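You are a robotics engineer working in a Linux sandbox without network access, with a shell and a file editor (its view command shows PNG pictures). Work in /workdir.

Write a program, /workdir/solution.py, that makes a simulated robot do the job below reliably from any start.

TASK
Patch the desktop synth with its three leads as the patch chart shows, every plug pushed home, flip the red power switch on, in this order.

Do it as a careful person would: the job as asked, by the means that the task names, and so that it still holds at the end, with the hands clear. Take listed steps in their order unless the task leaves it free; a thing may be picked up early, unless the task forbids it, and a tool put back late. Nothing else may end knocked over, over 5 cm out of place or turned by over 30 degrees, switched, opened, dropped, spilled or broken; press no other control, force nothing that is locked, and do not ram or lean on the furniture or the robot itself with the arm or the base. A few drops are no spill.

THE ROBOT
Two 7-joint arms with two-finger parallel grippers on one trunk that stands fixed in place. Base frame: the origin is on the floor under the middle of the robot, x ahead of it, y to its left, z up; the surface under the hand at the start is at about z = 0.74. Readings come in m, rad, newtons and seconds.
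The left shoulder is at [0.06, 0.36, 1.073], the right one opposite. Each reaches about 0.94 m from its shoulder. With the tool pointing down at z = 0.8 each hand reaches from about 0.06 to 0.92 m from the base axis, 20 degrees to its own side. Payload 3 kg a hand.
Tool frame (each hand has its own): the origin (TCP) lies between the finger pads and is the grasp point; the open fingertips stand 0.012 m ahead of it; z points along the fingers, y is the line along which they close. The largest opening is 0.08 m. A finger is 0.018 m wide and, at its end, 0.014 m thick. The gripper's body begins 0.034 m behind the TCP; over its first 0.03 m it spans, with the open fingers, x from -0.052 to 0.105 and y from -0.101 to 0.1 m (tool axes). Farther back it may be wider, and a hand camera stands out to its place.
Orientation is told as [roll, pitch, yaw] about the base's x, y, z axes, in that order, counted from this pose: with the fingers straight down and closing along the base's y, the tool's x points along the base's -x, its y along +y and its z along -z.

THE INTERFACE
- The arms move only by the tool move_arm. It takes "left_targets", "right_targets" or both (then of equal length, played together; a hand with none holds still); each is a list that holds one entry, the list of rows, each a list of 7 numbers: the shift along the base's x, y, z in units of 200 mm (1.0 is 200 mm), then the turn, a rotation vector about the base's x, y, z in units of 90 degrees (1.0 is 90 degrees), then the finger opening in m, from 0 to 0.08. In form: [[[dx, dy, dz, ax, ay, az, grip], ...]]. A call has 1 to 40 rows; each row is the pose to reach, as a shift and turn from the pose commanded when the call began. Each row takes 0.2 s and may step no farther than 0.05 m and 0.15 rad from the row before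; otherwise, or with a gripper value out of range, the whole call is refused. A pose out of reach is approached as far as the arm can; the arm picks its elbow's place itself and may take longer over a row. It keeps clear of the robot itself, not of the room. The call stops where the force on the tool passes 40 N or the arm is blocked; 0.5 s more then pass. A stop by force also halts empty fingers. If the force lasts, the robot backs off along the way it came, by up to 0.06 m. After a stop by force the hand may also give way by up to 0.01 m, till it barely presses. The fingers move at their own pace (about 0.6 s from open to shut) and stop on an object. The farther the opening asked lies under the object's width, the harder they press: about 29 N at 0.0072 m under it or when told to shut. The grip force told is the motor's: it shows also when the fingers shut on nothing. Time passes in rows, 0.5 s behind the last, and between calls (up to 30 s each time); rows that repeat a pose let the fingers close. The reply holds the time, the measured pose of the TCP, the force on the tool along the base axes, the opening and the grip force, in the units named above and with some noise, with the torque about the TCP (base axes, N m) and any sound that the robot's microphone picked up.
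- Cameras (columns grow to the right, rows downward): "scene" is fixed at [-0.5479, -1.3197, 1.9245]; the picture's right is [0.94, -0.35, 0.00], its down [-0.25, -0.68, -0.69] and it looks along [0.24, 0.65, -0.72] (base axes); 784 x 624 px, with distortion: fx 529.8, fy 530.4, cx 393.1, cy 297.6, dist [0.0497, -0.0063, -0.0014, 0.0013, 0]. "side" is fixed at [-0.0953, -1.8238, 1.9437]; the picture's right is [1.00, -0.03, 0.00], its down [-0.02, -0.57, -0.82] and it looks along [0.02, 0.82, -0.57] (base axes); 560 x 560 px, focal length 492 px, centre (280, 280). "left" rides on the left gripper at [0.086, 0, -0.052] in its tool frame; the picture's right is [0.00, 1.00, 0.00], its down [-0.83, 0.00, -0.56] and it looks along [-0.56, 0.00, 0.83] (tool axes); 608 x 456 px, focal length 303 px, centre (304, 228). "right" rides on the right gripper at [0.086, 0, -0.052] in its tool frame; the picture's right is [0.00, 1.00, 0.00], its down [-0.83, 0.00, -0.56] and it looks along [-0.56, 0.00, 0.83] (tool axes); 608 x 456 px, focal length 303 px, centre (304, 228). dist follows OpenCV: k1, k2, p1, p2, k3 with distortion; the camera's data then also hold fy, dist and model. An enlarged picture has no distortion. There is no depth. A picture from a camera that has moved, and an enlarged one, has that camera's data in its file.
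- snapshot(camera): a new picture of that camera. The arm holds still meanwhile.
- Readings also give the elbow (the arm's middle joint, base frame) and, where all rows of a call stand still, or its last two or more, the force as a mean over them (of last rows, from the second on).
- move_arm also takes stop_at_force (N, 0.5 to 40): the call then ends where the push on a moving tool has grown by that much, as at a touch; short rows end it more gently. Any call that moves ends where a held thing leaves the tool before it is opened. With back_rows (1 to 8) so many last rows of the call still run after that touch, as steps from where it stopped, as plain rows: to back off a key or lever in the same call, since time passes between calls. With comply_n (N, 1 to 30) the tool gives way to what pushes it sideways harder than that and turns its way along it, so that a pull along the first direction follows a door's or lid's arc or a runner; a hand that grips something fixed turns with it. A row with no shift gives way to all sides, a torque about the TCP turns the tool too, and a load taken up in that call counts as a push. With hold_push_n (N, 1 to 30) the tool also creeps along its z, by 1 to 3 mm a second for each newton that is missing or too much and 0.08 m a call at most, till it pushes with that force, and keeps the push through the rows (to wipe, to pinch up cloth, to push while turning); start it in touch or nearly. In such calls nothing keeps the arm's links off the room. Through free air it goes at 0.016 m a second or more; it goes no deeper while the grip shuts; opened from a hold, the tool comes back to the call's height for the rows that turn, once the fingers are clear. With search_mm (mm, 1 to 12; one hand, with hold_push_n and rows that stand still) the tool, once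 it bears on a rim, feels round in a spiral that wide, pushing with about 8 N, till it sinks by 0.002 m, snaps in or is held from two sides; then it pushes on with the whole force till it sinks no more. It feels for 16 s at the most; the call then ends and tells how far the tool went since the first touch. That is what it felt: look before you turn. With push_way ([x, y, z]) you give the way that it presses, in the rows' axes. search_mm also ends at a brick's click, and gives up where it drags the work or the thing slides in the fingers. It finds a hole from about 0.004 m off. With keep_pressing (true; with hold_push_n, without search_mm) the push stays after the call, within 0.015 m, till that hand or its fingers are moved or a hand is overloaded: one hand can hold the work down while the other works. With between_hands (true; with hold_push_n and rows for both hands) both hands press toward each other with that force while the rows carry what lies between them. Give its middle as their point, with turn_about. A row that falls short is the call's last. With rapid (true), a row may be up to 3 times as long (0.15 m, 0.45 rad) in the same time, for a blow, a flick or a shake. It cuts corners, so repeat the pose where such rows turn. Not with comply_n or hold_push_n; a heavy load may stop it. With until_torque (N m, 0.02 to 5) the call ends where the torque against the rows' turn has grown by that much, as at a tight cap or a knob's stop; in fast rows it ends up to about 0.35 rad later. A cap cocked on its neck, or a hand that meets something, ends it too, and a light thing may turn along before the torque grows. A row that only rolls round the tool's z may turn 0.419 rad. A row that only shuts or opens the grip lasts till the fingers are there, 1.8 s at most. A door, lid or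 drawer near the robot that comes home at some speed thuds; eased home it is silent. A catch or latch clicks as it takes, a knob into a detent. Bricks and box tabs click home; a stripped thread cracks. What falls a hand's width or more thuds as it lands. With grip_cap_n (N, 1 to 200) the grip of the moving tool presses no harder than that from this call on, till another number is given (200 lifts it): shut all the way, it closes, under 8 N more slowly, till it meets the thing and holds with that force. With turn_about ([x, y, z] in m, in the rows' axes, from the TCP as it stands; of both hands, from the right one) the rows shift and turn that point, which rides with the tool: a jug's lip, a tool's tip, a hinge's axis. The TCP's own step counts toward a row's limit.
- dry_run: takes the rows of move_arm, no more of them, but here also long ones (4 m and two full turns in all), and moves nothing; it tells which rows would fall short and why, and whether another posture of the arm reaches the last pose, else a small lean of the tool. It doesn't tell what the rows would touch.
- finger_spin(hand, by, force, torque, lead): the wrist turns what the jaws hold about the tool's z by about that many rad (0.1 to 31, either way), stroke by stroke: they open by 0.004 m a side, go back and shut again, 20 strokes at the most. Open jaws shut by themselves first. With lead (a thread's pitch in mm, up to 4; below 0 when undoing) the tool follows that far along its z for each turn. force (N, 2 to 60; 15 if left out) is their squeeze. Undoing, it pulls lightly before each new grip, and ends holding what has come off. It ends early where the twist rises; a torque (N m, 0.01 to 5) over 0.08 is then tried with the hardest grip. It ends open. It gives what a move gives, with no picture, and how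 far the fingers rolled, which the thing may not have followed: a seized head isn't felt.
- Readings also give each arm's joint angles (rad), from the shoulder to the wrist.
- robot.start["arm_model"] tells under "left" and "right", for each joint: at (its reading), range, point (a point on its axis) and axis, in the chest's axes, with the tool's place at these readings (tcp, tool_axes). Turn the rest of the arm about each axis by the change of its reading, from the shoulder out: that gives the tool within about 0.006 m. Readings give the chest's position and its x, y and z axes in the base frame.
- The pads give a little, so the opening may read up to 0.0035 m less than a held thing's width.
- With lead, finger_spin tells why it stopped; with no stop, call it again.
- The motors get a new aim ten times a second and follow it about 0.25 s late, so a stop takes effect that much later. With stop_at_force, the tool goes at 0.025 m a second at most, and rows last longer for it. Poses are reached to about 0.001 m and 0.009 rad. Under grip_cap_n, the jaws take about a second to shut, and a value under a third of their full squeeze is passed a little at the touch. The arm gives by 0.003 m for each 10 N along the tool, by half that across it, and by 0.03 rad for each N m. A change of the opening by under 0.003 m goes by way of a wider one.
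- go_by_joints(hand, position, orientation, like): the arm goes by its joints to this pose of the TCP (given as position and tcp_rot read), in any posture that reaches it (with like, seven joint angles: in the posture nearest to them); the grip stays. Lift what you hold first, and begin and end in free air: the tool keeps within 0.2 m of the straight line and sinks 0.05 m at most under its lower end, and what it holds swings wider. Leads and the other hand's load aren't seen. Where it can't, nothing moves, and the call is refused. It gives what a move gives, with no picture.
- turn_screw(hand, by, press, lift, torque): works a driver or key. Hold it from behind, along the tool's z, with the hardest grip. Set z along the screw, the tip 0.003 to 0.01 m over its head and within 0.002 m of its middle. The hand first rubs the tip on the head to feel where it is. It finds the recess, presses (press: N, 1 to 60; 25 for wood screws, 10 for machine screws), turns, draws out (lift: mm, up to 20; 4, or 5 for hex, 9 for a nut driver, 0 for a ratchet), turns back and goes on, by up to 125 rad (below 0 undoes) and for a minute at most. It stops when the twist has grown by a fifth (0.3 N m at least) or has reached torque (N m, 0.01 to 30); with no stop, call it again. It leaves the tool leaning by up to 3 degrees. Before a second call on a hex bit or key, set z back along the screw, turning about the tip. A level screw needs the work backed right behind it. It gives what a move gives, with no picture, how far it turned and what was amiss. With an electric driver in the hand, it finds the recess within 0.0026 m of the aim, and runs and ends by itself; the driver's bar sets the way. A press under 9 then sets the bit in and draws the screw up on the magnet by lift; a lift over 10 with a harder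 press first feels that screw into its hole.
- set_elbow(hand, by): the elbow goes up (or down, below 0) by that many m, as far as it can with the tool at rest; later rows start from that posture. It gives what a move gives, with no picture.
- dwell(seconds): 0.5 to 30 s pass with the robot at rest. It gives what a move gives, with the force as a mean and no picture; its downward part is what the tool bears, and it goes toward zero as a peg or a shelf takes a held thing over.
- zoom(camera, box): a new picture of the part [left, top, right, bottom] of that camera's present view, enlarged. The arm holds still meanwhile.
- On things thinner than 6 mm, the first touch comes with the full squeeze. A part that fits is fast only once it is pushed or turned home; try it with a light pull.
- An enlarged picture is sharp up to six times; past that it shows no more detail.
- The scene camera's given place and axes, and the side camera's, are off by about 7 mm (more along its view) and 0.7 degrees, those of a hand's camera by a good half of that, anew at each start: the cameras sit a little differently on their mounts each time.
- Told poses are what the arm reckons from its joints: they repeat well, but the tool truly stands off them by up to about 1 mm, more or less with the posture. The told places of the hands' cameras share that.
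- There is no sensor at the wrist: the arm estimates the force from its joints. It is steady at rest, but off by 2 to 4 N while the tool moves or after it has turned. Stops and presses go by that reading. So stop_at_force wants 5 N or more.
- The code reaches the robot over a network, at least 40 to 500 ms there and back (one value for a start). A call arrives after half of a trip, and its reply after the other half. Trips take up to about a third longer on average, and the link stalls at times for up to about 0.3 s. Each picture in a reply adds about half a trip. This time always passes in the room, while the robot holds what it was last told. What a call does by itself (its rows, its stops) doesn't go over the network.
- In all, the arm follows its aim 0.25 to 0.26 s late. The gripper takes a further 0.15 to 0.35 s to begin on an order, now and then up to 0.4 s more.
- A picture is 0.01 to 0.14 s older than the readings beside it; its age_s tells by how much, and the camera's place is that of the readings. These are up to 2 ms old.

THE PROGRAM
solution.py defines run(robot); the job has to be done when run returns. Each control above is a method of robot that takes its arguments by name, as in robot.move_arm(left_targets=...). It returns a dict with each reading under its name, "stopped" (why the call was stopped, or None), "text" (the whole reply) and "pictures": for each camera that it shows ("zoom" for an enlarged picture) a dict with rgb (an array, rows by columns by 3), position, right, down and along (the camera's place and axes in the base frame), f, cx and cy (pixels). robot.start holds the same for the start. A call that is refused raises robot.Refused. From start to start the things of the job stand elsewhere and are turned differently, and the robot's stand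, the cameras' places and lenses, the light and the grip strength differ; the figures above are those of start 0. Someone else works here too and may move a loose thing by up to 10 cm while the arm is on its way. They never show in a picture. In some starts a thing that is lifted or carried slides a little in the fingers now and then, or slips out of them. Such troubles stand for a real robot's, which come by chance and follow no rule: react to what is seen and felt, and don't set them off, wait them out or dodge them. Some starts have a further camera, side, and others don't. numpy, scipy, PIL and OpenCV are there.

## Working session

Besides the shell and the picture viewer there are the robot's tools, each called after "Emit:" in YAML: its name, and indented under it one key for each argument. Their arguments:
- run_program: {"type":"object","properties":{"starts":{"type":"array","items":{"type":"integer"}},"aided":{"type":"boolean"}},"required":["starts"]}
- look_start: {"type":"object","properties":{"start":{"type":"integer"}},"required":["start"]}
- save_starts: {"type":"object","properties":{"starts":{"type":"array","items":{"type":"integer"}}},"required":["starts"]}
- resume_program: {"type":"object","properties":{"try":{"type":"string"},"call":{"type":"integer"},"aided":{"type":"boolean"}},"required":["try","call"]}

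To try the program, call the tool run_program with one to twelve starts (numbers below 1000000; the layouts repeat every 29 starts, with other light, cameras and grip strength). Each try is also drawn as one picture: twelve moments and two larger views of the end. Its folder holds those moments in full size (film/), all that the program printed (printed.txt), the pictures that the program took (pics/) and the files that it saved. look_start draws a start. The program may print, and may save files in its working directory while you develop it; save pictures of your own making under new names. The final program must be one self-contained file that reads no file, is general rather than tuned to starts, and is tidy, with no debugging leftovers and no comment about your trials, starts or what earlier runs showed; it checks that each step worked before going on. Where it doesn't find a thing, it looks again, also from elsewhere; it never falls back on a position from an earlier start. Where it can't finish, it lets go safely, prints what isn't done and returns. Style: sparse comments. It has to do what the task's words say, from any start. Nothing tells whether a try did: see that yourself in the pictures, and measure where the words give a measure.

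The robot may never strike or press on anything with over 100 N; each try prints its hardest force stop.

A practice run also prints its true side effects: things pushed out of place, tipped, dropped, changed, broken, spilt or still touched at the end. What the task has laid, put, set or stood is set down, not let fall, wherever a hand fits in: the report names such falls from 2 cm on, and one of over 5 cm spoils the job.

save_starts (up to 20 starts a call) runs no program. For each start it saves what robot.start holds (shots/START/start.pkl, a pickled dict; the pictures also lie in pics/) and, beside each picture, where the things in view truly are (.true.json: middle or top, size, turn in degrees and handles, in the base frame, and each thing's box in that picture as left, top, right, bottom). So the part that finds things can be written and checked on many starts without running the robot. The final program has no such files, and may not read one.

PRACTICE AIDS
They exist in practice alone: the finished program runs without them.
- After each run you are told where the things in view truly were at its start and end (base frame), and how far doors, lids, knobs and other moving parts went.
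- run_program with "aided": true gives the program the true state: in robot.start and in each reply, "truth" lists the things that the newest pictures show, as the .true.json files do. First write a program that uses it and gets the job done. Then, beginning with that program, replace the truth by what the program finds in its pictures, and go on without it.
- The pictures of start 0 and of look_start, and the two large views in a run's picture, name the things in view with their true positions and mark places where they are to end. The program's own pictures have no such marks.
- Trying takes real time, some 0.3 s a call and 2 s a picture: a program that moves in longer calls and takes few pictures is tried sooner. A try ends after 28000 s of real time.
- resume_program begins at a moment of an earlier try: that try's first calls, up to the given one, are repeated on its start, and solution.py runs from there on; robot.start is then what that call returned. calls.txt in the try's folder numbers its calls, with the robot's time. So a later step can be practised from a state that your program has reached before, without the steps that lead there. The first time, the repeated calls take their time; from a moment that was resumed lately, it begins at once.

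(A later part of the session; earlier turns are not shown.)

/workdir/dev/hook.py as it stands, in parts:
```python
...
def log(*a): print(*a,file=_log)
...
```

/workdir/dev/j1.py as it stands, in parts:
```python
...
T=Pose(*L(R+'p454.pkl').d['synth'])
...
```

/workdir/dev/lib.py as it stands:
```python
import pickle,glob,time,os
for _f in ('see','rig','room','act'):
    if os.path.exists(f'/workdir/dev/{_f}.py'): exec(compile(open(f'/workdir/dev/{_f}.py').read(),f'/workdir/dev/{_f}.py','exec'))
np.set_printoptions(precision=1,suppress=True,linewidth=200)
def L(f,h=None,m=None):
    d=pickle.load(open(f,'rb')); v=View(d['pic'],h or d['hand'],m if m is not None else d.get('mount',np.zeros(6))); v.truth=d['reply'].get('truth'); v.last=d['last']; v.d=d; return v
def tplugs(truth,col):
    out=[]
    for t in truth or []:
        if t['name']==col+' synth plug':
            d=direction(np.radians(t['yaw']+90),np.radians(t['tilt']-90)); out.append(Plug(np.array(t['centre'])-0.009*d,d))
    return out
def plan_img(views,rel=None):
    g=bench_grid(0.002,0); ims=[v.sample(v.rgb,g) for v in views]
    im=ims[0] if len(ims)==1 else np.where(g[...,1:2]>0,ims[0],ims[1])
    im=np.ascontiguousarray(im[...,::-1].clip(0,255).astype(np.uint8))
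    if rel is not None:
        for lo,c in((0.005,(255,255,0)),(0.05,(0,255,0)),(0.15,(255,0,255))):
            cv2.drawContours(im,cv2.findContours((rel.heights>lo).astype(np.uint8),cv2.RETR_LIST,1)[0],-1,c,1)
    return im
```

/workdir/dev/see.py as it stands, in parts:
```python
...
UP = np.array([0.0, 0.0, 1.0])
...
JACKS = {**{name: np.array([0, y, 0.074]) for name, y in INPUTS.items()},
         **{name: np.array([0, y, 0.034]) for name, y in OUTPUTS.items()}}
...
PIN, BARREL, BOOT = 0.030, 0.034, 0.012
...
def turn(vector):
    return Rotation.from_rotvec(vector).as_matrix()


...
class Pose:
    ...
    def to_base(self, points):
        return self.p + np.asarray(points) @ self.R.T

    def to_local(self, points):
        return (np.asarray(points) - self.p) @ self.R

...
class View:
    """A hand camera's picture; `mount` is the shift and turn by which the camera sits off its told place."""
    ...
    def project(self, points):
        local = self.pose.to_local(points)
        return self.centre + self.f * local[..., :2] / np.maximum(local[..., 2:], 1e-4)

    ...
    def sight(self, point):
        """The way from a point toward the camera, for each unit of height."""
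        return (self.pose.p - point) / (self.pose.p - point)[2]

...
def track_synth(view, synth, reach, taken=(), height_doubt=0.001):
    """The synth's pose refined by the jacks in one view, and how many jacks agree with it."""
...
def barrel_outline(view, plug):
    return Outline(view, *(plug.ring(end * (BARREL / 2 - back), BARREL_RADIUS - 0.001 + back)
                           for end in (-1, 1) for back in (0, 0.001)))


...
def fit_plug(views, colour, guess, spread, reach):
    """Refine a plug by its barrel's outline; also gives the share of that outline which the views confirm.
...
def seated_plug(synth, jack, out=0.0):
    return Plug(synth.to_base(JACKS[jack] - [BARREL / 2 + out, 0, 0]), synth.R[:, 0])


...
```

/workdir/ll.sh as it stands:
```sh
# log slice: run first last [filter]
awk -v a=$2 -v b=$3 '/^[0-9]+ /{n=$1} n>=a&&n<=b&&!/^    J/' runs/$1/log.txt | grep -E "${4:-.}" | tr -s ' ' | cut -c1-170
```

View /workdir/v/a.png

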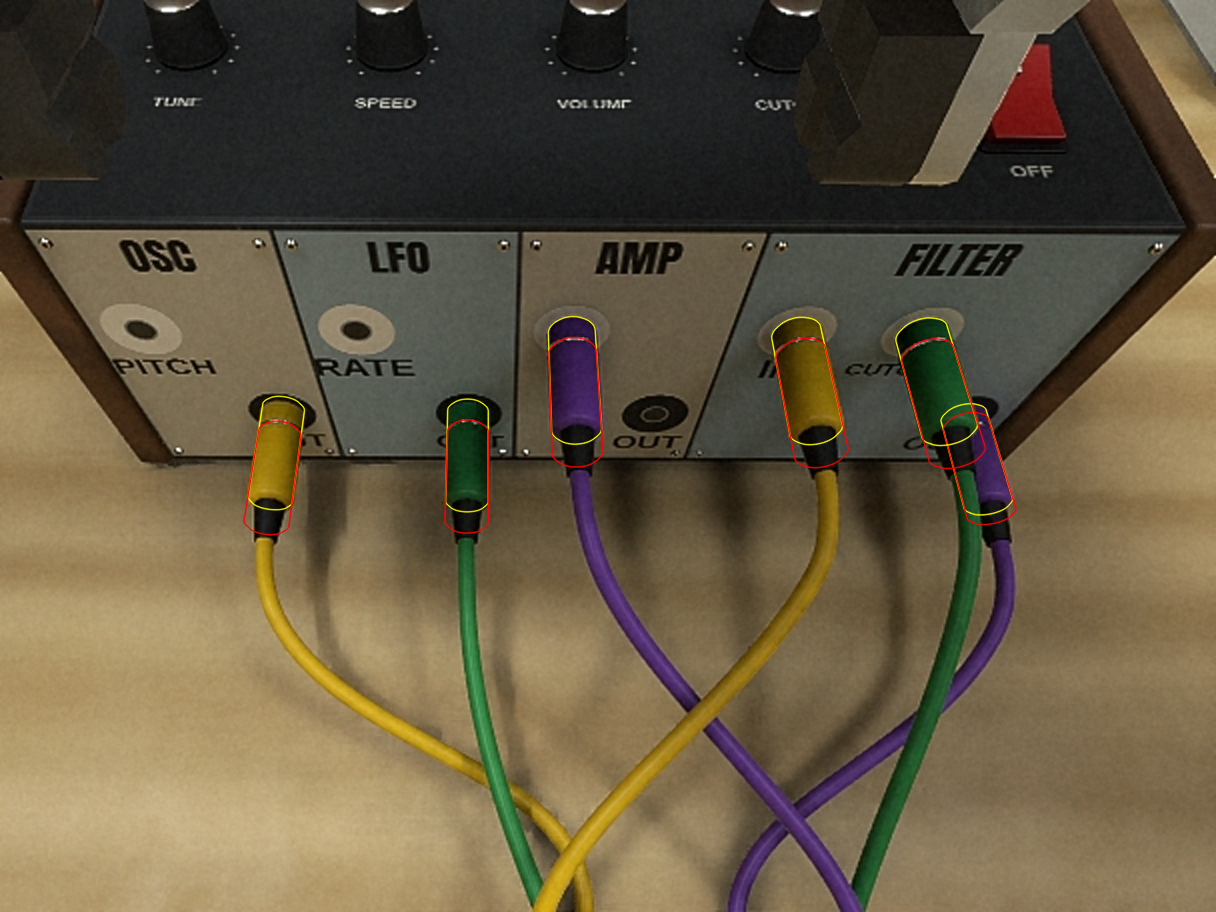

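```bash
cd /workdir && cat > dev/n2.py <<'E'
import sys,pickle,glob,re
from multiprocessing import Pool
exec(open('dev/see.py').read())
spread = np.array([0.004, 0.001, 0.0003, 0.02, 0.01])
def one(f):
    d=pickle.load(open(f,'rb'))
    v=View(d['pic'],d['hand'],d['mount']); S=Pose(*d['synth'])
    s,n=track_synth(v,S,0.006,d['plugged'])
    if n: S=track_synth(v,s,0.003,d['plugged'])[0]
    out=[]
    for j,c in d['plugged'].items():
        p,q=max([fit_plug([v],c,seated_plug(S,j,o),spread,0.003) for o in np.arange(0,PIN,0.005)],key=lambda x:x[1])
        dz=p.centre[2]-S.to_base(JACKS[j])[2]
        g=lambda c:(-S.to_local(c)[0]-BARREL/2)*1000
        out.append('%4.1f>%4.1f(%.1f)'%(g(p.centre),g(p.centre-dz*v.sight(p.centre)),q))
    return f[5:-4]+' '+d['hand'][0]+' '+' '.join(out)
fs=[]
for r in sorted(glob.glob('runs/03[56]_*')):
    for l in open(r+'/log.txt'):
        m=re.match(r'(\d+) zoom \w+ check_plugs',l)
        if m: fs.append('%s/p%03d.pkl'%(r,int(m[1])))
with Pool(8) as P: print('\n'.join(P.map(one,fs)))
E
OMP_NUM_THREADS=1 python dev/n2.py | sed 's/_start/ /'
```

```text
035 524/p392 r -1.1>-1.2(0.9)  0.8> 0.7(1.0) -0.7>-0.8(0.9)  0.0>-0.3(1.0) -0.2>-0.4(0.9)  5.9> 5.7(1.0)
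035 524/p398 l -1.1>-1.1(0.9)  0.7> 0.6(0.9) -0.2>-0.2(0.4) -0.2>-0.4(1.0) -0.1>-0.3(0.9)  5.8> 5.6(1.0)
035 524/p415 r -1.2>-1.3(0.9)  0.8> 0.7(1.0) -0.6>-0.7(0.9)  3.3>-0.3(1.0)  3.2>-0.3(0.9) -0.2>-0.4(1.0)
035 524/p421 l -1.2>-1.3(0.9)  0.7> 0.6(0.9) -0.3>-0.3(0.4) -0.2>-0.4(1.0) -0.2>-0.4(0.9) -0.2>-0.4(1.0)
035 532/p337 r -1.6>-1.7(0.9) -1.7>-1.8(0.9) -1.7>-1.7(1.0)  0.1>-0.1(0.9)  0.8> 0.7(1.0) -0.2>-0.2(1.0)
035 533/p252 r -1.9>-2.0(0.9) -0.9>-1.1(1.0) -0.2>-0.2(0.9)  0.1>-0.1(0.9)  0.3> 0.2(1.0) -0.2>-0.3(1.0)
035 534/p281 r -1.9>-2.1(0.9) -1.6>-1.7(1.0) -1.6>-1.7(0.9)  0.5> 0.2(1.0) -0.1>-0.3(0.9) -0.4>-0.5(1.0)
035 535/p273 l  0.7> 0.6(1.0) -1.4>-1.5(0.9) -0.6>-0.6(0.4)  1.0> 0.8(1.0) -0.6>-0.8(0.9)  0.3> 0.1(1.0)
035 536/p257 r -0.6>-0.8(0.9) -1.6>-1.7(1.0)  0.1> 0.0(0.9)  0.1>-0.1(0.9) -0.1>-0.3(1.0)  0.3> 0.2(1.0)
035 537/p322 r -1.4>-1.5(0.9) -1.6>-1.8(0.9) -1.3>-1.4(1.0)  3.1>-0.2(1.0)  3.0>-0.3(1.0) -0.4>-0.5(1.0)
035 537/p328 l -2.2>-2.2(0.9) -1.7>-1.8(0.9) -0.3>-0.3(0.4) -0.1>-0.3(0.9) -0.1>-0.3(1.0) -0.3>-0.4(1.0)
035 538/p254 r -1.9>-2.0(0.9) -1.8>-1.9(0.9) -1.3>-1.5(1.0)  3.6> 0.0(0.9) -0.2>-0.5(0.9) -0.3>-0.4(1.0)
035 538/p260 l -2.1>-2.2(0.9) -1.9>-2.0(0.9) -0.6>-0.6(0.5) -0.1>-0.3(0.9) -0.3>-0.5(1.0) -0.4>-0.6(1.0)
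035 539/p273 r -1.7>-1.8(0.9) -1.7>-1.8(0.9) -0.7>-0.7(1.0) -0.0>-0.2(0.9) -0.3>-0.5(0.9) -0.0>-0.1(1.0)
035 540/p247 r -2.1>-2.2(0.9) -1.6>-1.7(1.0) -1.5>-1.6(0.9)  0.1>-0.1(0.9)  1.0> 0.8(0.9) -0.0>-0.1(1.0)
035 541/p087 r  2.5> 2.3(0.9)
035 541/p093 l  2.3> 2.2(1.0)
035 541/p428 r -0.2>-0.3(0.9) -0.4>-0.5(0.9)  0.9> 0.8(1.0)  4.3> 0.6(1.0)  3.5>-0.2(1.0) -0.1>-0.3(0.9)
035 541/p434 l -0.2>-0.3(1.0) -0.0>-0.1(1.0)  0.8> 0.8(0.5)  0.6> 0.4(1.0) -0.2>-0.4(1.0) -0.3>-0.4(1.0)
035 543/p296 r  0.7> 0.5(0.9) -1.8>-1.9(0.9)  0.3> 0.2(1.0) -0.2>-0.4(1.0)  3.8> 3.6(0.9)
035 543/p302 l  0.2> 0.1(0.9) -1.8>-1.9(0.9)  0.6> 0.6(0.5) -0.3>-0.4(1.0)  3.5> 3.4(1.0)
035 543/p354 r  0.6> 0.5(1.0) -1.8>-1.9(0.9)  0.5> 0.4(0.9)  0.1>-0.1(0.9) -0.2>-0.4(0.9)  1.0> 0.9(1.0)
036 524/p282 r -1.5>-1.7(0.9)  0.5> 0.3(1.0) -1.0>-1.1(1.0)  4.9> 0.9(1.0)  4.4> 0.9(1.0) -0.3>-0.5(1.0)
036 524/p288 l -1.2>-1.3(0.9)  0.0>-0.0(0.9) -0.5>-0.5(0.4)  0.9> 0.7(1.0)  0.9> 0.7(1.0) -0.3>-0.5(1.0)
036 544/p282 r -1.6>-1.7(0.9) -1.6>-1.7(0.9) -1.4>-1.5(0.9)  3.8>-0.1(1.0)  0.3>-0.0(0.9) -0.3>-0.4(1.0)
036 544/p288 l -0.6>-0.7(0.9) -1.5>-1.6(1.0) -0.4>-0.4(0.4) -0.2>-0.4(0.9)  0.0>-0.2(1.0) -0.4>-0.5(0.9)
036 545/p103 r -0.0>-0.2(0.9)  7.0> 6.9(1.0)
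036 545/p109 l -0.2>-0.2(0.9)  6.8> 6.7(1.0)
036 545/p313 r -0.2>-0.3(0.9) -1.6>-1.7(1.0)  0.3> 0.2(0.9)  0.2>-0.0(0.9)  4.5> 0.8(0.9)  0.7> 0.6(1.0)
036 545/p319 l  0.1> 0.1(1.0) -1.6>-1.7(0.9)  0.5> 0.5(0.5) -0.0>-0.2(1.0)  0.7> 0.6(0.9)  0.6> 0.4(1.0)
036 546/p330 l -0.8>-0.9(1.0)  0.1> 0.0(0.9) -0.4>-0.4(0.4)  0.3>-0.0(1.0) -0.2>-0.4(0.9)  0.6> 0.4(1.0)
036 553/p307 r -1.8>-2.0(0.9) -1.5>-1.6(0.9) -1.5>-1.6(1.0)  3.5>-0.2(1.0)  4.0>-0.2(1.0) -0.3>-0.5(1.0)
036 553/p313 l -1.2>-1.2(0.9) -1.6>-1.7(0.9) -0.6>-0.6(0.5)  2.7>-0.3(1.0)  3.1>-0.3(0.9) -0.3>-0.5(1.0)
036 553/p319 r -1.7>-1.9(0.9) -1.5>-1.7(0.9) -1.3>-1.4(0.9)  3.4>-0.2(1.0)  0.0>-0.3(0.9) -0.3>-0.4(1.0)
036 553/p325 l -1.4>-1.5(0.9) -1.5>-1.6(0.9) -0.5>-0.6(0.5)  2.8>-0.3(1.0) -0.2>-0.4(1.0) -0.2>-0.5(0.9)
036 553/p344 r -1.8>-1.9(0.9) -1.6>-1.7(0.9) -1.4>-1.5(1.0)  0.2>-0.1(1.0)  3.5>-0.2(1.0) -0.3>-0.4(1.0)
036 553/p350 l -0.9>-1.0(0.9) -1.3>-1.5(0.9) -0.5>-0.5(0.5)  0.1>-0.2(0.9) -0.2>-0.5(1.0) -0.3>-0.5(1.0)
036 553/p374 r -2.0>-2.2(0.9) -1.5>-1.6(0.9) -1.4>-1.5(0.9)  3.3>-0.2(1.0)  3.2>-0.3(1.0) -0.3>-0.4(1.0)
036 553/p380 l -0.9>-1.0(0.9) -1.6>-1.7(0.9) -0.5>-0.5(0.5) -0.2>-0.5(0.9) -0.2>-0.5(1.0) -0.3>-0.6(1.0)
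036 553/p386 r -1.9>-2.1(0.9) -1.7>-1.9(0.9) -1.5>-1.6(0.9)  3.6>-0.2(1.0)  3.3>-0.3(1.0) -0.4>-0.5(1.0)
036 553/p392 l -0.9>-1.0(0.9) -1.9>-2.1(0.9) -0.5>-0.5(0.5) -0.1>-0.3(0.9)  2.8>-0.3(1.0) -0.3>-0.6(0.9)
036 553/p398 r -1.8>-2.0(0.9) -1.7>-1.8(1.0) -1.1>-1.3(0.9)  3.7>-0.1(1.0)  3.2>-0.3(0.9) -0.3>-0.4(1.0)
036 553/p404 l -1.1>-1.2(0.9) -1.2>-1.4(0.9) -0.4>-0.4(0.5) -0.1>-0.3(1.0) -0.2>-0.4(1.0) -0.3>-0.5(1.0)
036 553/p410 r -1.8>-1.9(0.9) -1.6>-1.8(0.9) -1.6>-1.8(0.9)  4.2>-0.1(1.0) -0.1>-0.4(0.9) -0.3>-0.4(1.0)
036 553/p416 l -1.7>-1.8(0.9) -1.6>-1.8(0.9) -0.6>-0.6(0.5) -0.0>-0.4(1.0) -0.2>-0.5(0.9) -0.3>-0.6(1.0)
036 554/p320 r -0.1>-0.4(0.9) -0.3>-0.6(0.9) 12.4>12.2(1.0)
036 554/p326 l -1.4>-1.4(0.9) -1.4>-1.5(0.9) 12.3>12.2(0.9)
036 554/p348 r -0.6>-0.8(0.9) -0.6>-0.8(0.9)  9.4> 9.3(1.0)
036 554/p354 l -1.9>-2.0(0.9) -1.8>-1.8(0.9)  9.2> 9.2(1.0)
036 554/p518 r -0.8>-1.0(0.9) -0.8>-0.9(1.0)  0.6> 0.5(0.9)  3.5>-0.2(1.0)  5.2>-0.4(1.0) -0.1>-0.3(1.0)
036 554/p524 l -1.8>-1.8(0.9) -1.9>-2.0(0.9)  0.6> 0.6(0.4)  0.1> 0.1(0.9) -0.3>-0.4(0.9)  0.1>-0.0(0.9)
036 558/p200 r -1.3>-1.5(0.9) -0.2>-0.4(0.9)  2.5> 2.4(1.0)
036 558/p206 l -1.8>-1.9(0.9) -0.3>-0.4(0.8)  2.7> 2.7(0.9)
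036 558/p426 r -1.3>-1.4(1.0) -0.6>-0.7(0.9) -1.7>-1.7(1.0)  2.6> 0.0(1.0) -0.4>-0.5(1.0) -0.3>-0.4(1.0)
036 558/p432 l -1.5>-1.5(1.0) -0.7>-0.7(0.8) -0.6>-0.6(0.4)  0.0>-0.2(1.0) -0.4>-0.6(1.0) -0.3>-0.4(1.0)
036 560/p341 r -0.2>-0.4(0.9) -1.8>-1.9(0.9) -0.6>-0.7(0.9) -0.2>-0.4(0.9) -0.3>-0.6(0.9) -0.0>-0.2(1.0)
036 589/p299 r -2.0>-2.1(0.9) -1.7>-1.8(0.9) -1.6>-1.6(0.9)  0.1> 0.0(0.9) -0.1>-0.3(0.9)  0.2> 0.1(1.0)
036 600/p335 r -1.6>-1.7(0.9)  0.1> 0.0(0.9) -1.5>-1.6(0.9)  3.1> 0.1(0.9)  0.6> 0.3(1.0)  0.2>-0.0(1.0)
036 600/p341 l -1.2>-1.3(0.9)  0.3> 0.3(0.9) -0.3>-0.3(0.4) -0.1>-0.3(0.9)  0.2> 0.1(1.0) -0.1>-0.2(1.0)
```

```bash
cd /workdir && ls runs/036_start545 | grep -v pkl; ls runs | tr '\n' ' ' | cut -c1-3000; sh ll.sh 036_start524 1 300 "push<|leave<" | cut -c1-110 | head -60
```

```text
calls.txt
film
film.png
log.txt
pics
printed.txt
solution.py
002_start0 003_start0 004_start0 005_start13 005_start14 005_start2 005_start3 005_start9 006_start0 006_start11 007_start0 007_start13 007_start9 008_start0 008_start1 008_start10 008_start9 009_start11 009_start14 009_start2 009_start3 009_start4 009_start5 009_start9 010_start3 011_start3 012_start12 012_start13 012_start3 012_start6 012_start7 012_start8 012_start9 013_start31 013_start33 013_start36 013_start37 013_start38 013_start41 013_start42 014_start36 015_start121 015_start155 015_start185 015_start217 015_start239 015_start264 015_start58 015_start88 016_start155 017_start155 018_start290 018_start291 018_start293 018_start294 018_start295 018_start297 018_start300 018_start301 018_start303 018_start304 019_start301 020_start301 021_start301 022_start301 023_start321 023_start322 023_start324 023_start325 023_start327 023_start328 023_start330 023_start331 023_start332 023_start333 023_start348 023_start349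 024_start351 024_start352 024_start355 024_start357 024_start358 024_start377 024_start383 024_start390 025_start390 026_start15 026_start16 026_start17 026_start18 026_start19 026_start20 026_start21 026_start22 026_start23 026_start24 027_start20 027_start328 027_start49 028_start20 028_start322 028_start328 028_start49 029_start20 030_start20 030_start328 031_start107 031_start136 031_start380 031_start386 031_start409 031_start415 031_start48 031_start51 031_start53 031_start78 032_start165 032_start194 032_start223 032_start252 032_start438 032_start444 032_start467 032_start473 032_start496 032_start78 033_start107 033_start136 033_start165 033_start194 033_start223 033_start444 033_start473 033_start78 034_start522 034_start523 034_start524 034_start525 034_start526 034_start527 034_start528 034_start529 034_start530 034_start531 034_start542 034_start571 035_start524 035_start532 035_start533 035_start534 035_start535 035_start536 035_start537 035_start538 035_start539 035_start540 035_start541 035_start543 036_start524 036_start544 036_start545 036_start546 036_start553 036_start554 036_start558 036_start560 036_start589 036_start600 
50 t96 push<insert r [699.2 -39.5 783.5] [ 0.1 -29.9 -0.3] F [0.6, 1.2, -1.3] w12.9
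# 50 push<insert !! ["stopped in row 7 (right hand): the force on the tool changed by as much as was asked; th
51 t97 push<insert r [698.5 -39. 783.9] [ 0.1 -29.9 -0.3] F [-0.3, 0.5, -0.8] w17.7
52 t99 push<insert r [699.2 -39.5 784.1] [ 0.1 -29.9 -0.3] F [-0.8, 0.2, -0.3] w12.6
53 t100 push<insert r [699.5 -39.2 783.7] [ 0.1 -29.8 -0.3] F [-1.2, -0.4, -0.4] w12.6
# 53 push<insert !! ["stopped in row 2 (right hand): the force on the tool changed by as much as was asked; th
54 t101 push<insert r [699.5 -39.2 783.7] [ 0.1 -29.8 -0.3] F [-0.4, 0.3, -0.5] w17.7
55 t102 push<insert r [699.1 -39.1 783.9] [ 0. -30.1 -0.1] F [-1.5, 1.3, -1.1] w12.6
56 t104 push<insert r [708.4 -39.2 783.9] [ -0.1 -29.9 -0.1] F [-10.4, 0.0, 2.6] w12.6
# 56 push<insert !! ['heard: snap']
57 t105 leave<push r [708.4 -39.3 783.8] [ 0. -30. -0.2] F [-1.3, 0.5, 1.3] w12.6
58 t106 leave<push r [708.3 -39.2 783.8] [ 0. -30. -0.2] F [-1.7, 0.4, 1.3] w20.7
59 t108 leave<push r [694.7 -39. 824. ] [ 0. -30. -0.2] F [1.5, -0.8, 0.4] w20.7
90 t198 push<insert r [696.3 20.7 784.2] [ -0.2 -29.1 -0.1] F [2.7, -0.6, -0.9] w12.6
# 90 push<insert !! ["stopped in row 7 (right hand): the force on the tool changed by as much as was asked; th
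91 t200 push<insert r [695. 20.5 784.8] [ -0.2 -29.1 -0.1] F [0.0, -0.7, -1.7] w17.7
92 t200 push<insert r [694.9 20.3 784.7] [ -0.3 -29.1 -0.1] F [0.0, -1.0, -1.9] w12.6
93 t202 push<insert r [695.4 20.5 783.8] [ -0.2 -29.4 -0.1] F [-8.1, -0.8, 1.5] w12.6
94 t203 push<insert r [702.9 20.7 783.5] [ -0.2 -29.1 0.1] F [-8.6, -0.7, 0.1] w12.6
# 94 push<insert !! ['heard: snap']
95 t204 leave<push r [702.9 20.4 783.8] [ -0.1 -29.2 0.1] F [4.0, 0.9, -0.3] w12.6
96 t205 leave<push r [701.6 20. 783.9] [ -0.1 -29.2 0.1] F [1.7, 0.2, -0.9] w20.7
97 t208 leave<push r [688.1 20.3 823.7] [ -0.1 -29.3 0.1] F [-1.1, 1.0, -0.4] w20.7
155 t364 push<insert r [ 700.5 -198.3 783.3] [ 0.3 -28.8 -0.5] F [-8.5, -0.5, 0.4] w12.6
156 t366 push<insert r [ 708.6 -198.6 783.1] [ 0.3 -28.8 -0.4] F [-9.0, -0.2, 2.2] w12.6
# 156 push<insert !! ['heard: snap']
157 t367 leave<push r [ 708.6 -198.6 783. ] [ 0.4 -28.9 -0.4] F [-2.8, 0.5, 0.7] w12.6
158 t368 leave<push r [ 708.6 -198.6 782.9] [ 0.4 -28.9 -0.4] F [0.2, 0.3, 0.6] w20.7
159 t370 leave<push r [ 695. -199.6 822.7] [ 0.4 -28.9 -0.4] F [-0.9, 0.8, -1.2] w20.7
189 t429 push<insert r [ 699. -167. 821.9] [ 0.1 -30.2 -0.4] F [-0.9, -1.2, -0.7] w12.6
# 189 push<insert !! ["stopped in row 7 (right hand): the force on the tool changed by as much as was asked; t
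190 t431 push<insert r [ 699. -167. 821.9] [ 0.1 -30.2 -0.4] F [0.1, -0.4, -1.1] w17.7
191 t432 push<insert r [ 699. -167.2 821.9] [ 0.1 -30.2 -0.5] F [-0.2, -0.6, -1.4] w12.6
192 t433 push<insert r [ 699.4 -167.3 822. ] [ 0.1 -30.2 -0.4] F [0.3, -0.6, 0.1] w12.6
# 192 push<insert !! ["stopped in row 3 (right hand): the force on the tool changed by as much as was asked; t
193 t434 push<insert r [ 699.4 -167.2 822. ] [ 0.1 -30.2 -0.4] F [-0.2, 0.1, -0.1] w17.7
194 t436 push<insert r [ 699.3 -167.3 822. ] [ 0.1 -30.2 -0.4] F [-0.1, 0.1, -0.1] w12.6
195 t438 push<insert r [ 708.1 -167.2 822. ] [ -0.3 -30.1 -0.2] F [-9.9, -0.5, -0.3] w12.6
# 195 push<insert !! ['heard: snap']
196 t438 leave<push r [ 708.1 -167.2 822.1] [ -0.3 -30. -0.2] F [-1.0, 0.3, -0.3] w12.6
197 t440 leave<push r [ 708.1 -167.2 822.1] [ -0.3 -30. -0.2] F [-0.8, -0.2, -0.1] w20.7
198 t442 leave<push r [ 693.4 -167.1 862.7] [ -0.3 -30. -0.2] F [0.8, -1.5, -0.2] w20.7
232 t516 push<insert r [698. -69.4 823.2] [ -0.2 -29.3 -0.2] F [-1.2, -0.2, -0.1] w12.9
# 232 push<insert !! ["stopped in row 7 (right hand): the force on the tool changed by as much as was asked; t
233 t517 push<insert r [698.1 -69.4 823.2] [ -0.1 -29.4 -0.2] F [-0.2, -0.1, 0.8] w17.7
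234 t518 push<insert r [698. -69.3 823.1] [ -0.2 -29.3 -0.1] F [-0.4, 0.3, 0.8] w12.9
235 t520 push<insert r [698. -69.1 823. ] [ 0.3 -29.6 -0.8] F [-0.3, -0.4, -0.1] w12.9
# 235 push<insert !! ["stopped in row 3 (right hand): the force on the tool changed by as much as was asked; t
236 t521 push<insert r [698. -69.1 823.1] [ 0.3 -29.6 -0.8] F [0.1, 0.1, -0.1] w17.7
237 t522 push<insert r [697.9 -69.1 823. ] [ 0.3 -29.5 -0.8] F [0.1, -0.1, 0.1] w12.9
238 t524 push<insert r [706.7 -69.3 823. ] [ 0.2 -29.5 -0.4] F [-9.9, -2.6, 0.4] w12.9
# 238 push<insert !! ['heard: snap']
239 t525 leave<push r [706.8 -69.4 823.3] [ 0.1 -29.4 -0.4] F [-0.5, -0.5, -0.1] w12.9
240 t526 leave<push r [706.8 -69.4 823.4] [ 0.1 -29.4 -0.4] F [-0.8, -1.2, -0.3] w20.7
241 t529 leave<push r [693. -69.6 863.7] [ 0.1 -29.4 -0.4] F [0.4, 1.0, -0.5] w20.7
270 t593 push<insert r [ 698.2 -132.1 822.9] [ -0.1 -29.8 -0.3] F [-8.2, -1.2, 0.2] w12.6
271 t595 push<insert r [ 706.9 -132.2 822.5] [ -0.1 -29.8 -0.3] F [-8.8, -2.4, 0.0] w12.6
# 271 push<insert !! ['heard: snap']
272 t596 leave<push r [ 706.9 -132.3 822.4] [ 0. -29.9 -0.2] F [0.1, -1.1, -0.5] w12.6
273 t597 leave<push r [ 707. -132.1 822.6] [ 0. -30. -0.2] F [0.8, -0.5, -0.2] w20.7
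```

```bash
cd /workdir && for r in runs/*; do [ -f $r/log.txt ] && grep -q "^    T" $r/log.txt && echo -n "$r:$(grep -c 'zoom.*check_plugs' $r/log.txt) "; done; echo; cat > dev/n3.py <<'E'
exec(open('dev/lib.py').read())
ims=[]
for f,j in (('035_start524/p392','OSC OUT'),('035_start532/p337','OSC OUT'),('035_start543/p354','LFO OUT'),('035_start532/p337','LFO OUT'),('035_start541/p428','FILTER OUT'),('035_start532/p337','FILTER OUT')):
    v=L('runs/'+f+'.pkl'); S=Pose(*v.d['synth'])
    s,n=track_synth(v,S,0.006,v.d['plugged']); S=track_synth(v,s,0.003,v.d['plugged'])[0]
    p=seated_plug(S,j); c=v.project(p.centre); k=5
    M=np.array([[k,0,200-k*c[0]],[0,k,250-k*c[1]]],float)
    im=cv2.warpAffine(v.d['pic']['rgb'][:,:,::-1].copy(),M,(400,500),flags=cv2.INTER_CUBIC)
    o=barrel_outline(v,p).corners@M[:,:2].T+M[:,2]
    cv2.polylines(im,[(o*16).astype(np.int32)],True,(0,0,255),1,cv2.LINE_AA,4)
    ims.append(im[::-1,::-1])
cv2.imwrite('v/a.png',np.vstack([np.hstack(ims[::2]),np.hstack(ims[1::2])]))
E
python dev/n3.py
```

```text
runs/006_start0:0 runs/006_start11:0 runs/007_start0:0 runs/007_start13:4 runs/007_start9:0 runs/008_start0:2 runs/008_start1:1 runs/008_start10:1 runs/008_start9:2 runs/009_start11:2 runs/009_start14:2 runs/009_start2:1 runs/009_start3:0 runs/009_start4:1 runs/009_start5:2 runs/009_start9:3 runs/010_start3:0 runs/011_start3:10 runs/012_start12:1 runs/012_start13:1 runs/012_start3:2 runs/012_start6:3 runs/012_start7:1 runs/012_start8:3 runs/012_start9:2 runs/013_start31:3 runs/013_start33:3 runs/013_start36:2 runs/013_start37:2 runs/013_start38:1 runs/013_start41:2 runs/013_start42:1 runs/016_start155:0 runs/017_start155:0 runs/024_start351:2 runs/024_start352:1 runs/024_start355:1 runs/024_start357:2 runs/024_start358:2 runs/024_start377:1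 runs/024_start383:2 runs/024_start390:0 runs/025_start390:1 runs/027_start20:0 runs/027_start328:0 runs/027_start49:0 runs/028_start20:0 runs/028_start322:0 runs/028_start328:0 runs/028_start49:0 runs/029_start20:0 runs/030_start20:0 runs/030_start328:0 
```

View /workdir/v/a.png

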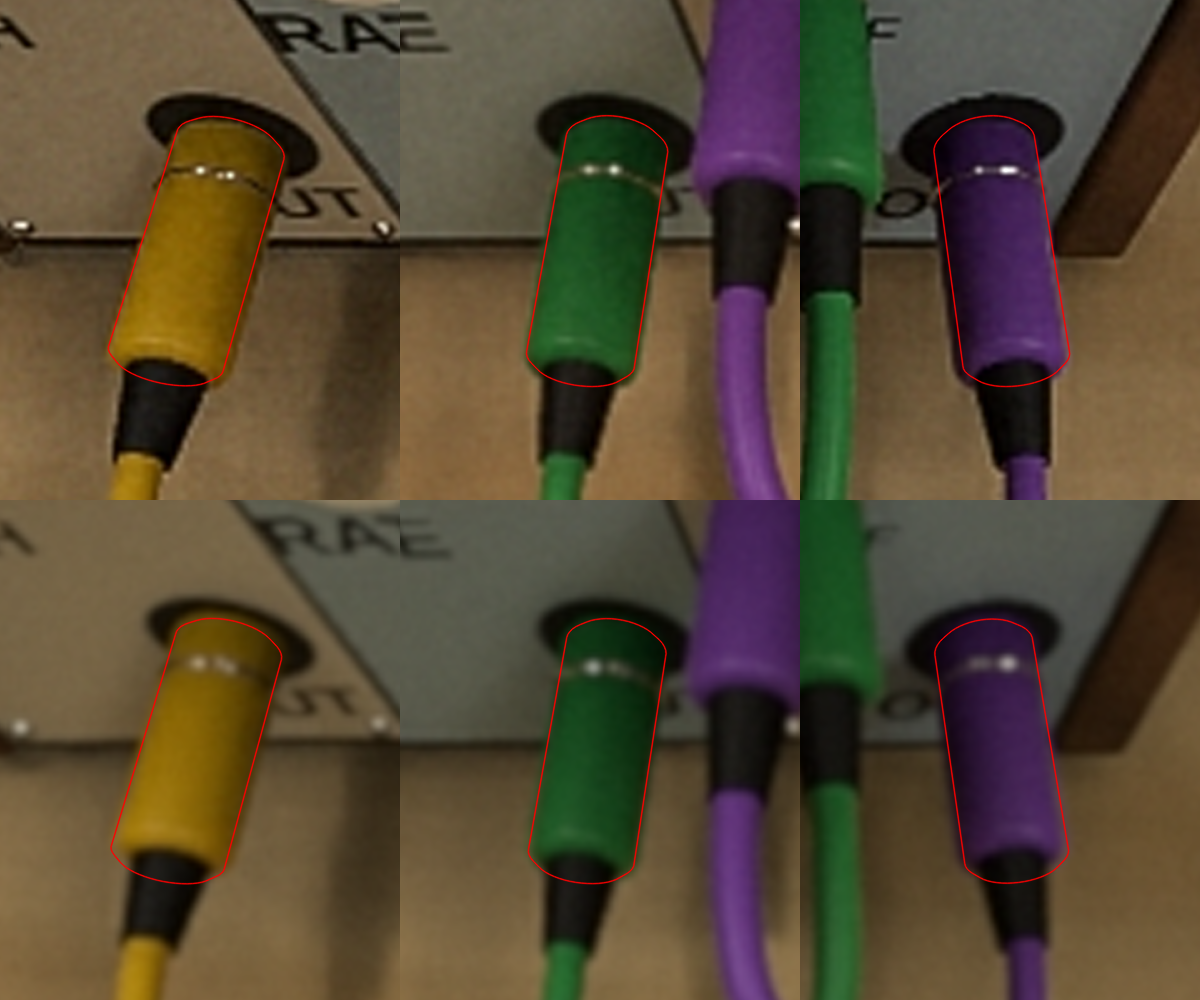

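```bash
cd /workdir && cat > dev/n4.py <<'E'
import re
exec(open('dev/lib.py').read())
for r in sorted(glob.glob('runs/024_*')+glob.glob('runs/025_*')+glob.glob('runs/013_*')):
    ns=[int(l.split()[0]) for l in open(r+'/log.txt') if re.match(r'\d+ zoom \w+ check_plugs',l)]
    if not ns: continue
    v=L('%s/p%03d.pkl'%(r,ns[-1]))
    sy=[t for t in v.truth if t['name']=='desktop synth'][0]
    if r.endswith('351'): print(sy); print([t for t in v.truth if 'plug' in t['name']][0])
    S=Pose(*v.d['synth']); c=np.array(sy['centre'])
    yaw=np.radians((sy['yaw']+45)%90-45); T=Pose(c,turn(UP*yaw))
    print(r,' '.join('%s z%.0f x%.1f'%(t['name'][0],t['centre'][2]*1000,T.to_local(t['centre'])[0]*1000) for t in sorted([t for t in v.truth if 'synth plug' in t['name']],key=lambda t:t['centre'][2])))
E
python dev/n4.py
```

```text
runs/013_start31 y z774 x-68.0 g z774 x-70.0 p z774 x-69.0 y z814 x-69.0 g z814 x-69.0 p z814 x-68.0
runs/013_start33 y z774 x-68.0 g z774 x-68.9 p z774 x-67.6 y z814 x-67.1 g z814 x-68.2 p z814 x-69.3
runs/013_start36 y z774 x-69.0 g z774 x-69.3 p z774 x-69.2 y z814 x-69.9 g z814 x-68.3 p z814 x-68.1
runs/013_start37 y z774 x-68.5 g z774 x-69.7 p z774 x-68.8 y z814 x-68.2 g z814 x-67.6 p z814 x-68.8
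runs/013_start38 y z774 x-68.8 g z774 x-68.4 p z774 x-68.6 y z814 x-67.9 g z814 x-69.5 p z814 x-67.7
runs/013_start41 y z774 x-67.5 g z774 x-68.3 p z774 x-68.5 y z814 x-69.2 g z814 x-67.1 p z814 x-67.7
runs/013_start42 y z774 x-67.6 g z774 x-67.6 p z774 x-67.8 y z814 x-67.0 g z814 x-67.4 p z814 x-68.1
{'name': 'desktop synth', 'centre': [0.792, 0.037, 0.797], 'size': [0.304, 0.124, 0.114], 'yaw': -95.0, 'tilt': 0, 'foot_top_z': [0.74, 0.854]}
{'name': 'yellow synth plug', 'centre': [0.719, -0.014, 0.814], 'size': [0.014, 0.013, 0.076], 'yaw': -96.0, 'tilt': 90, 'foot_top_z': [0.807, 0.821]}
runs/024_start351 y z774 x-67.6 g z774 x-68.3 p z774 x-68.5 y z814 x-68.3 g z814 x-70.2 p z814 x-68.7
runs/024_start352 y z774 x-68.0 g z774 x-68.0 p z774 x-67.6 y z814 x-68.1 g z814 x-67.2 p z814 x-68.3
runs/024_start355 y z774 x-69.0 g z774 x-68.3 p z774 x-70.2 y z814 x-68.9 g z814 x-68.3 p z814 x-68.1
runs/024_start357 y z774 x-67.6 g z774 x-67.3 p z774 x-68.6 y z814 x-67.7 g z814 x-68.3 p z814 x-67.5
runs/024_start358 y z774 x-68.0 g z774 x-67.1 p z774 x-68.9 y z814 x-68.3 g z814 x-69.3 p z814 x-68.7
runs/024_start377 y z774 x-69.7 g z774 x-68.6 p z774 x-68.8 y z814 x-68.0 g z814 x-68.4 p z814 x-68.1
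runs/024_start383 y z774 x-68.5 g z774 x-69.1 p z774 x-67.3 y z814 x-67.4 g z814 x-66.7 p z814 x-67.6
runs/025_start390 y z774 x-67.6 g z774 x-67.6 p z774 x-67.8 y z814 x-68.0 g z814 x-67.4 p z814 x-68.1
```

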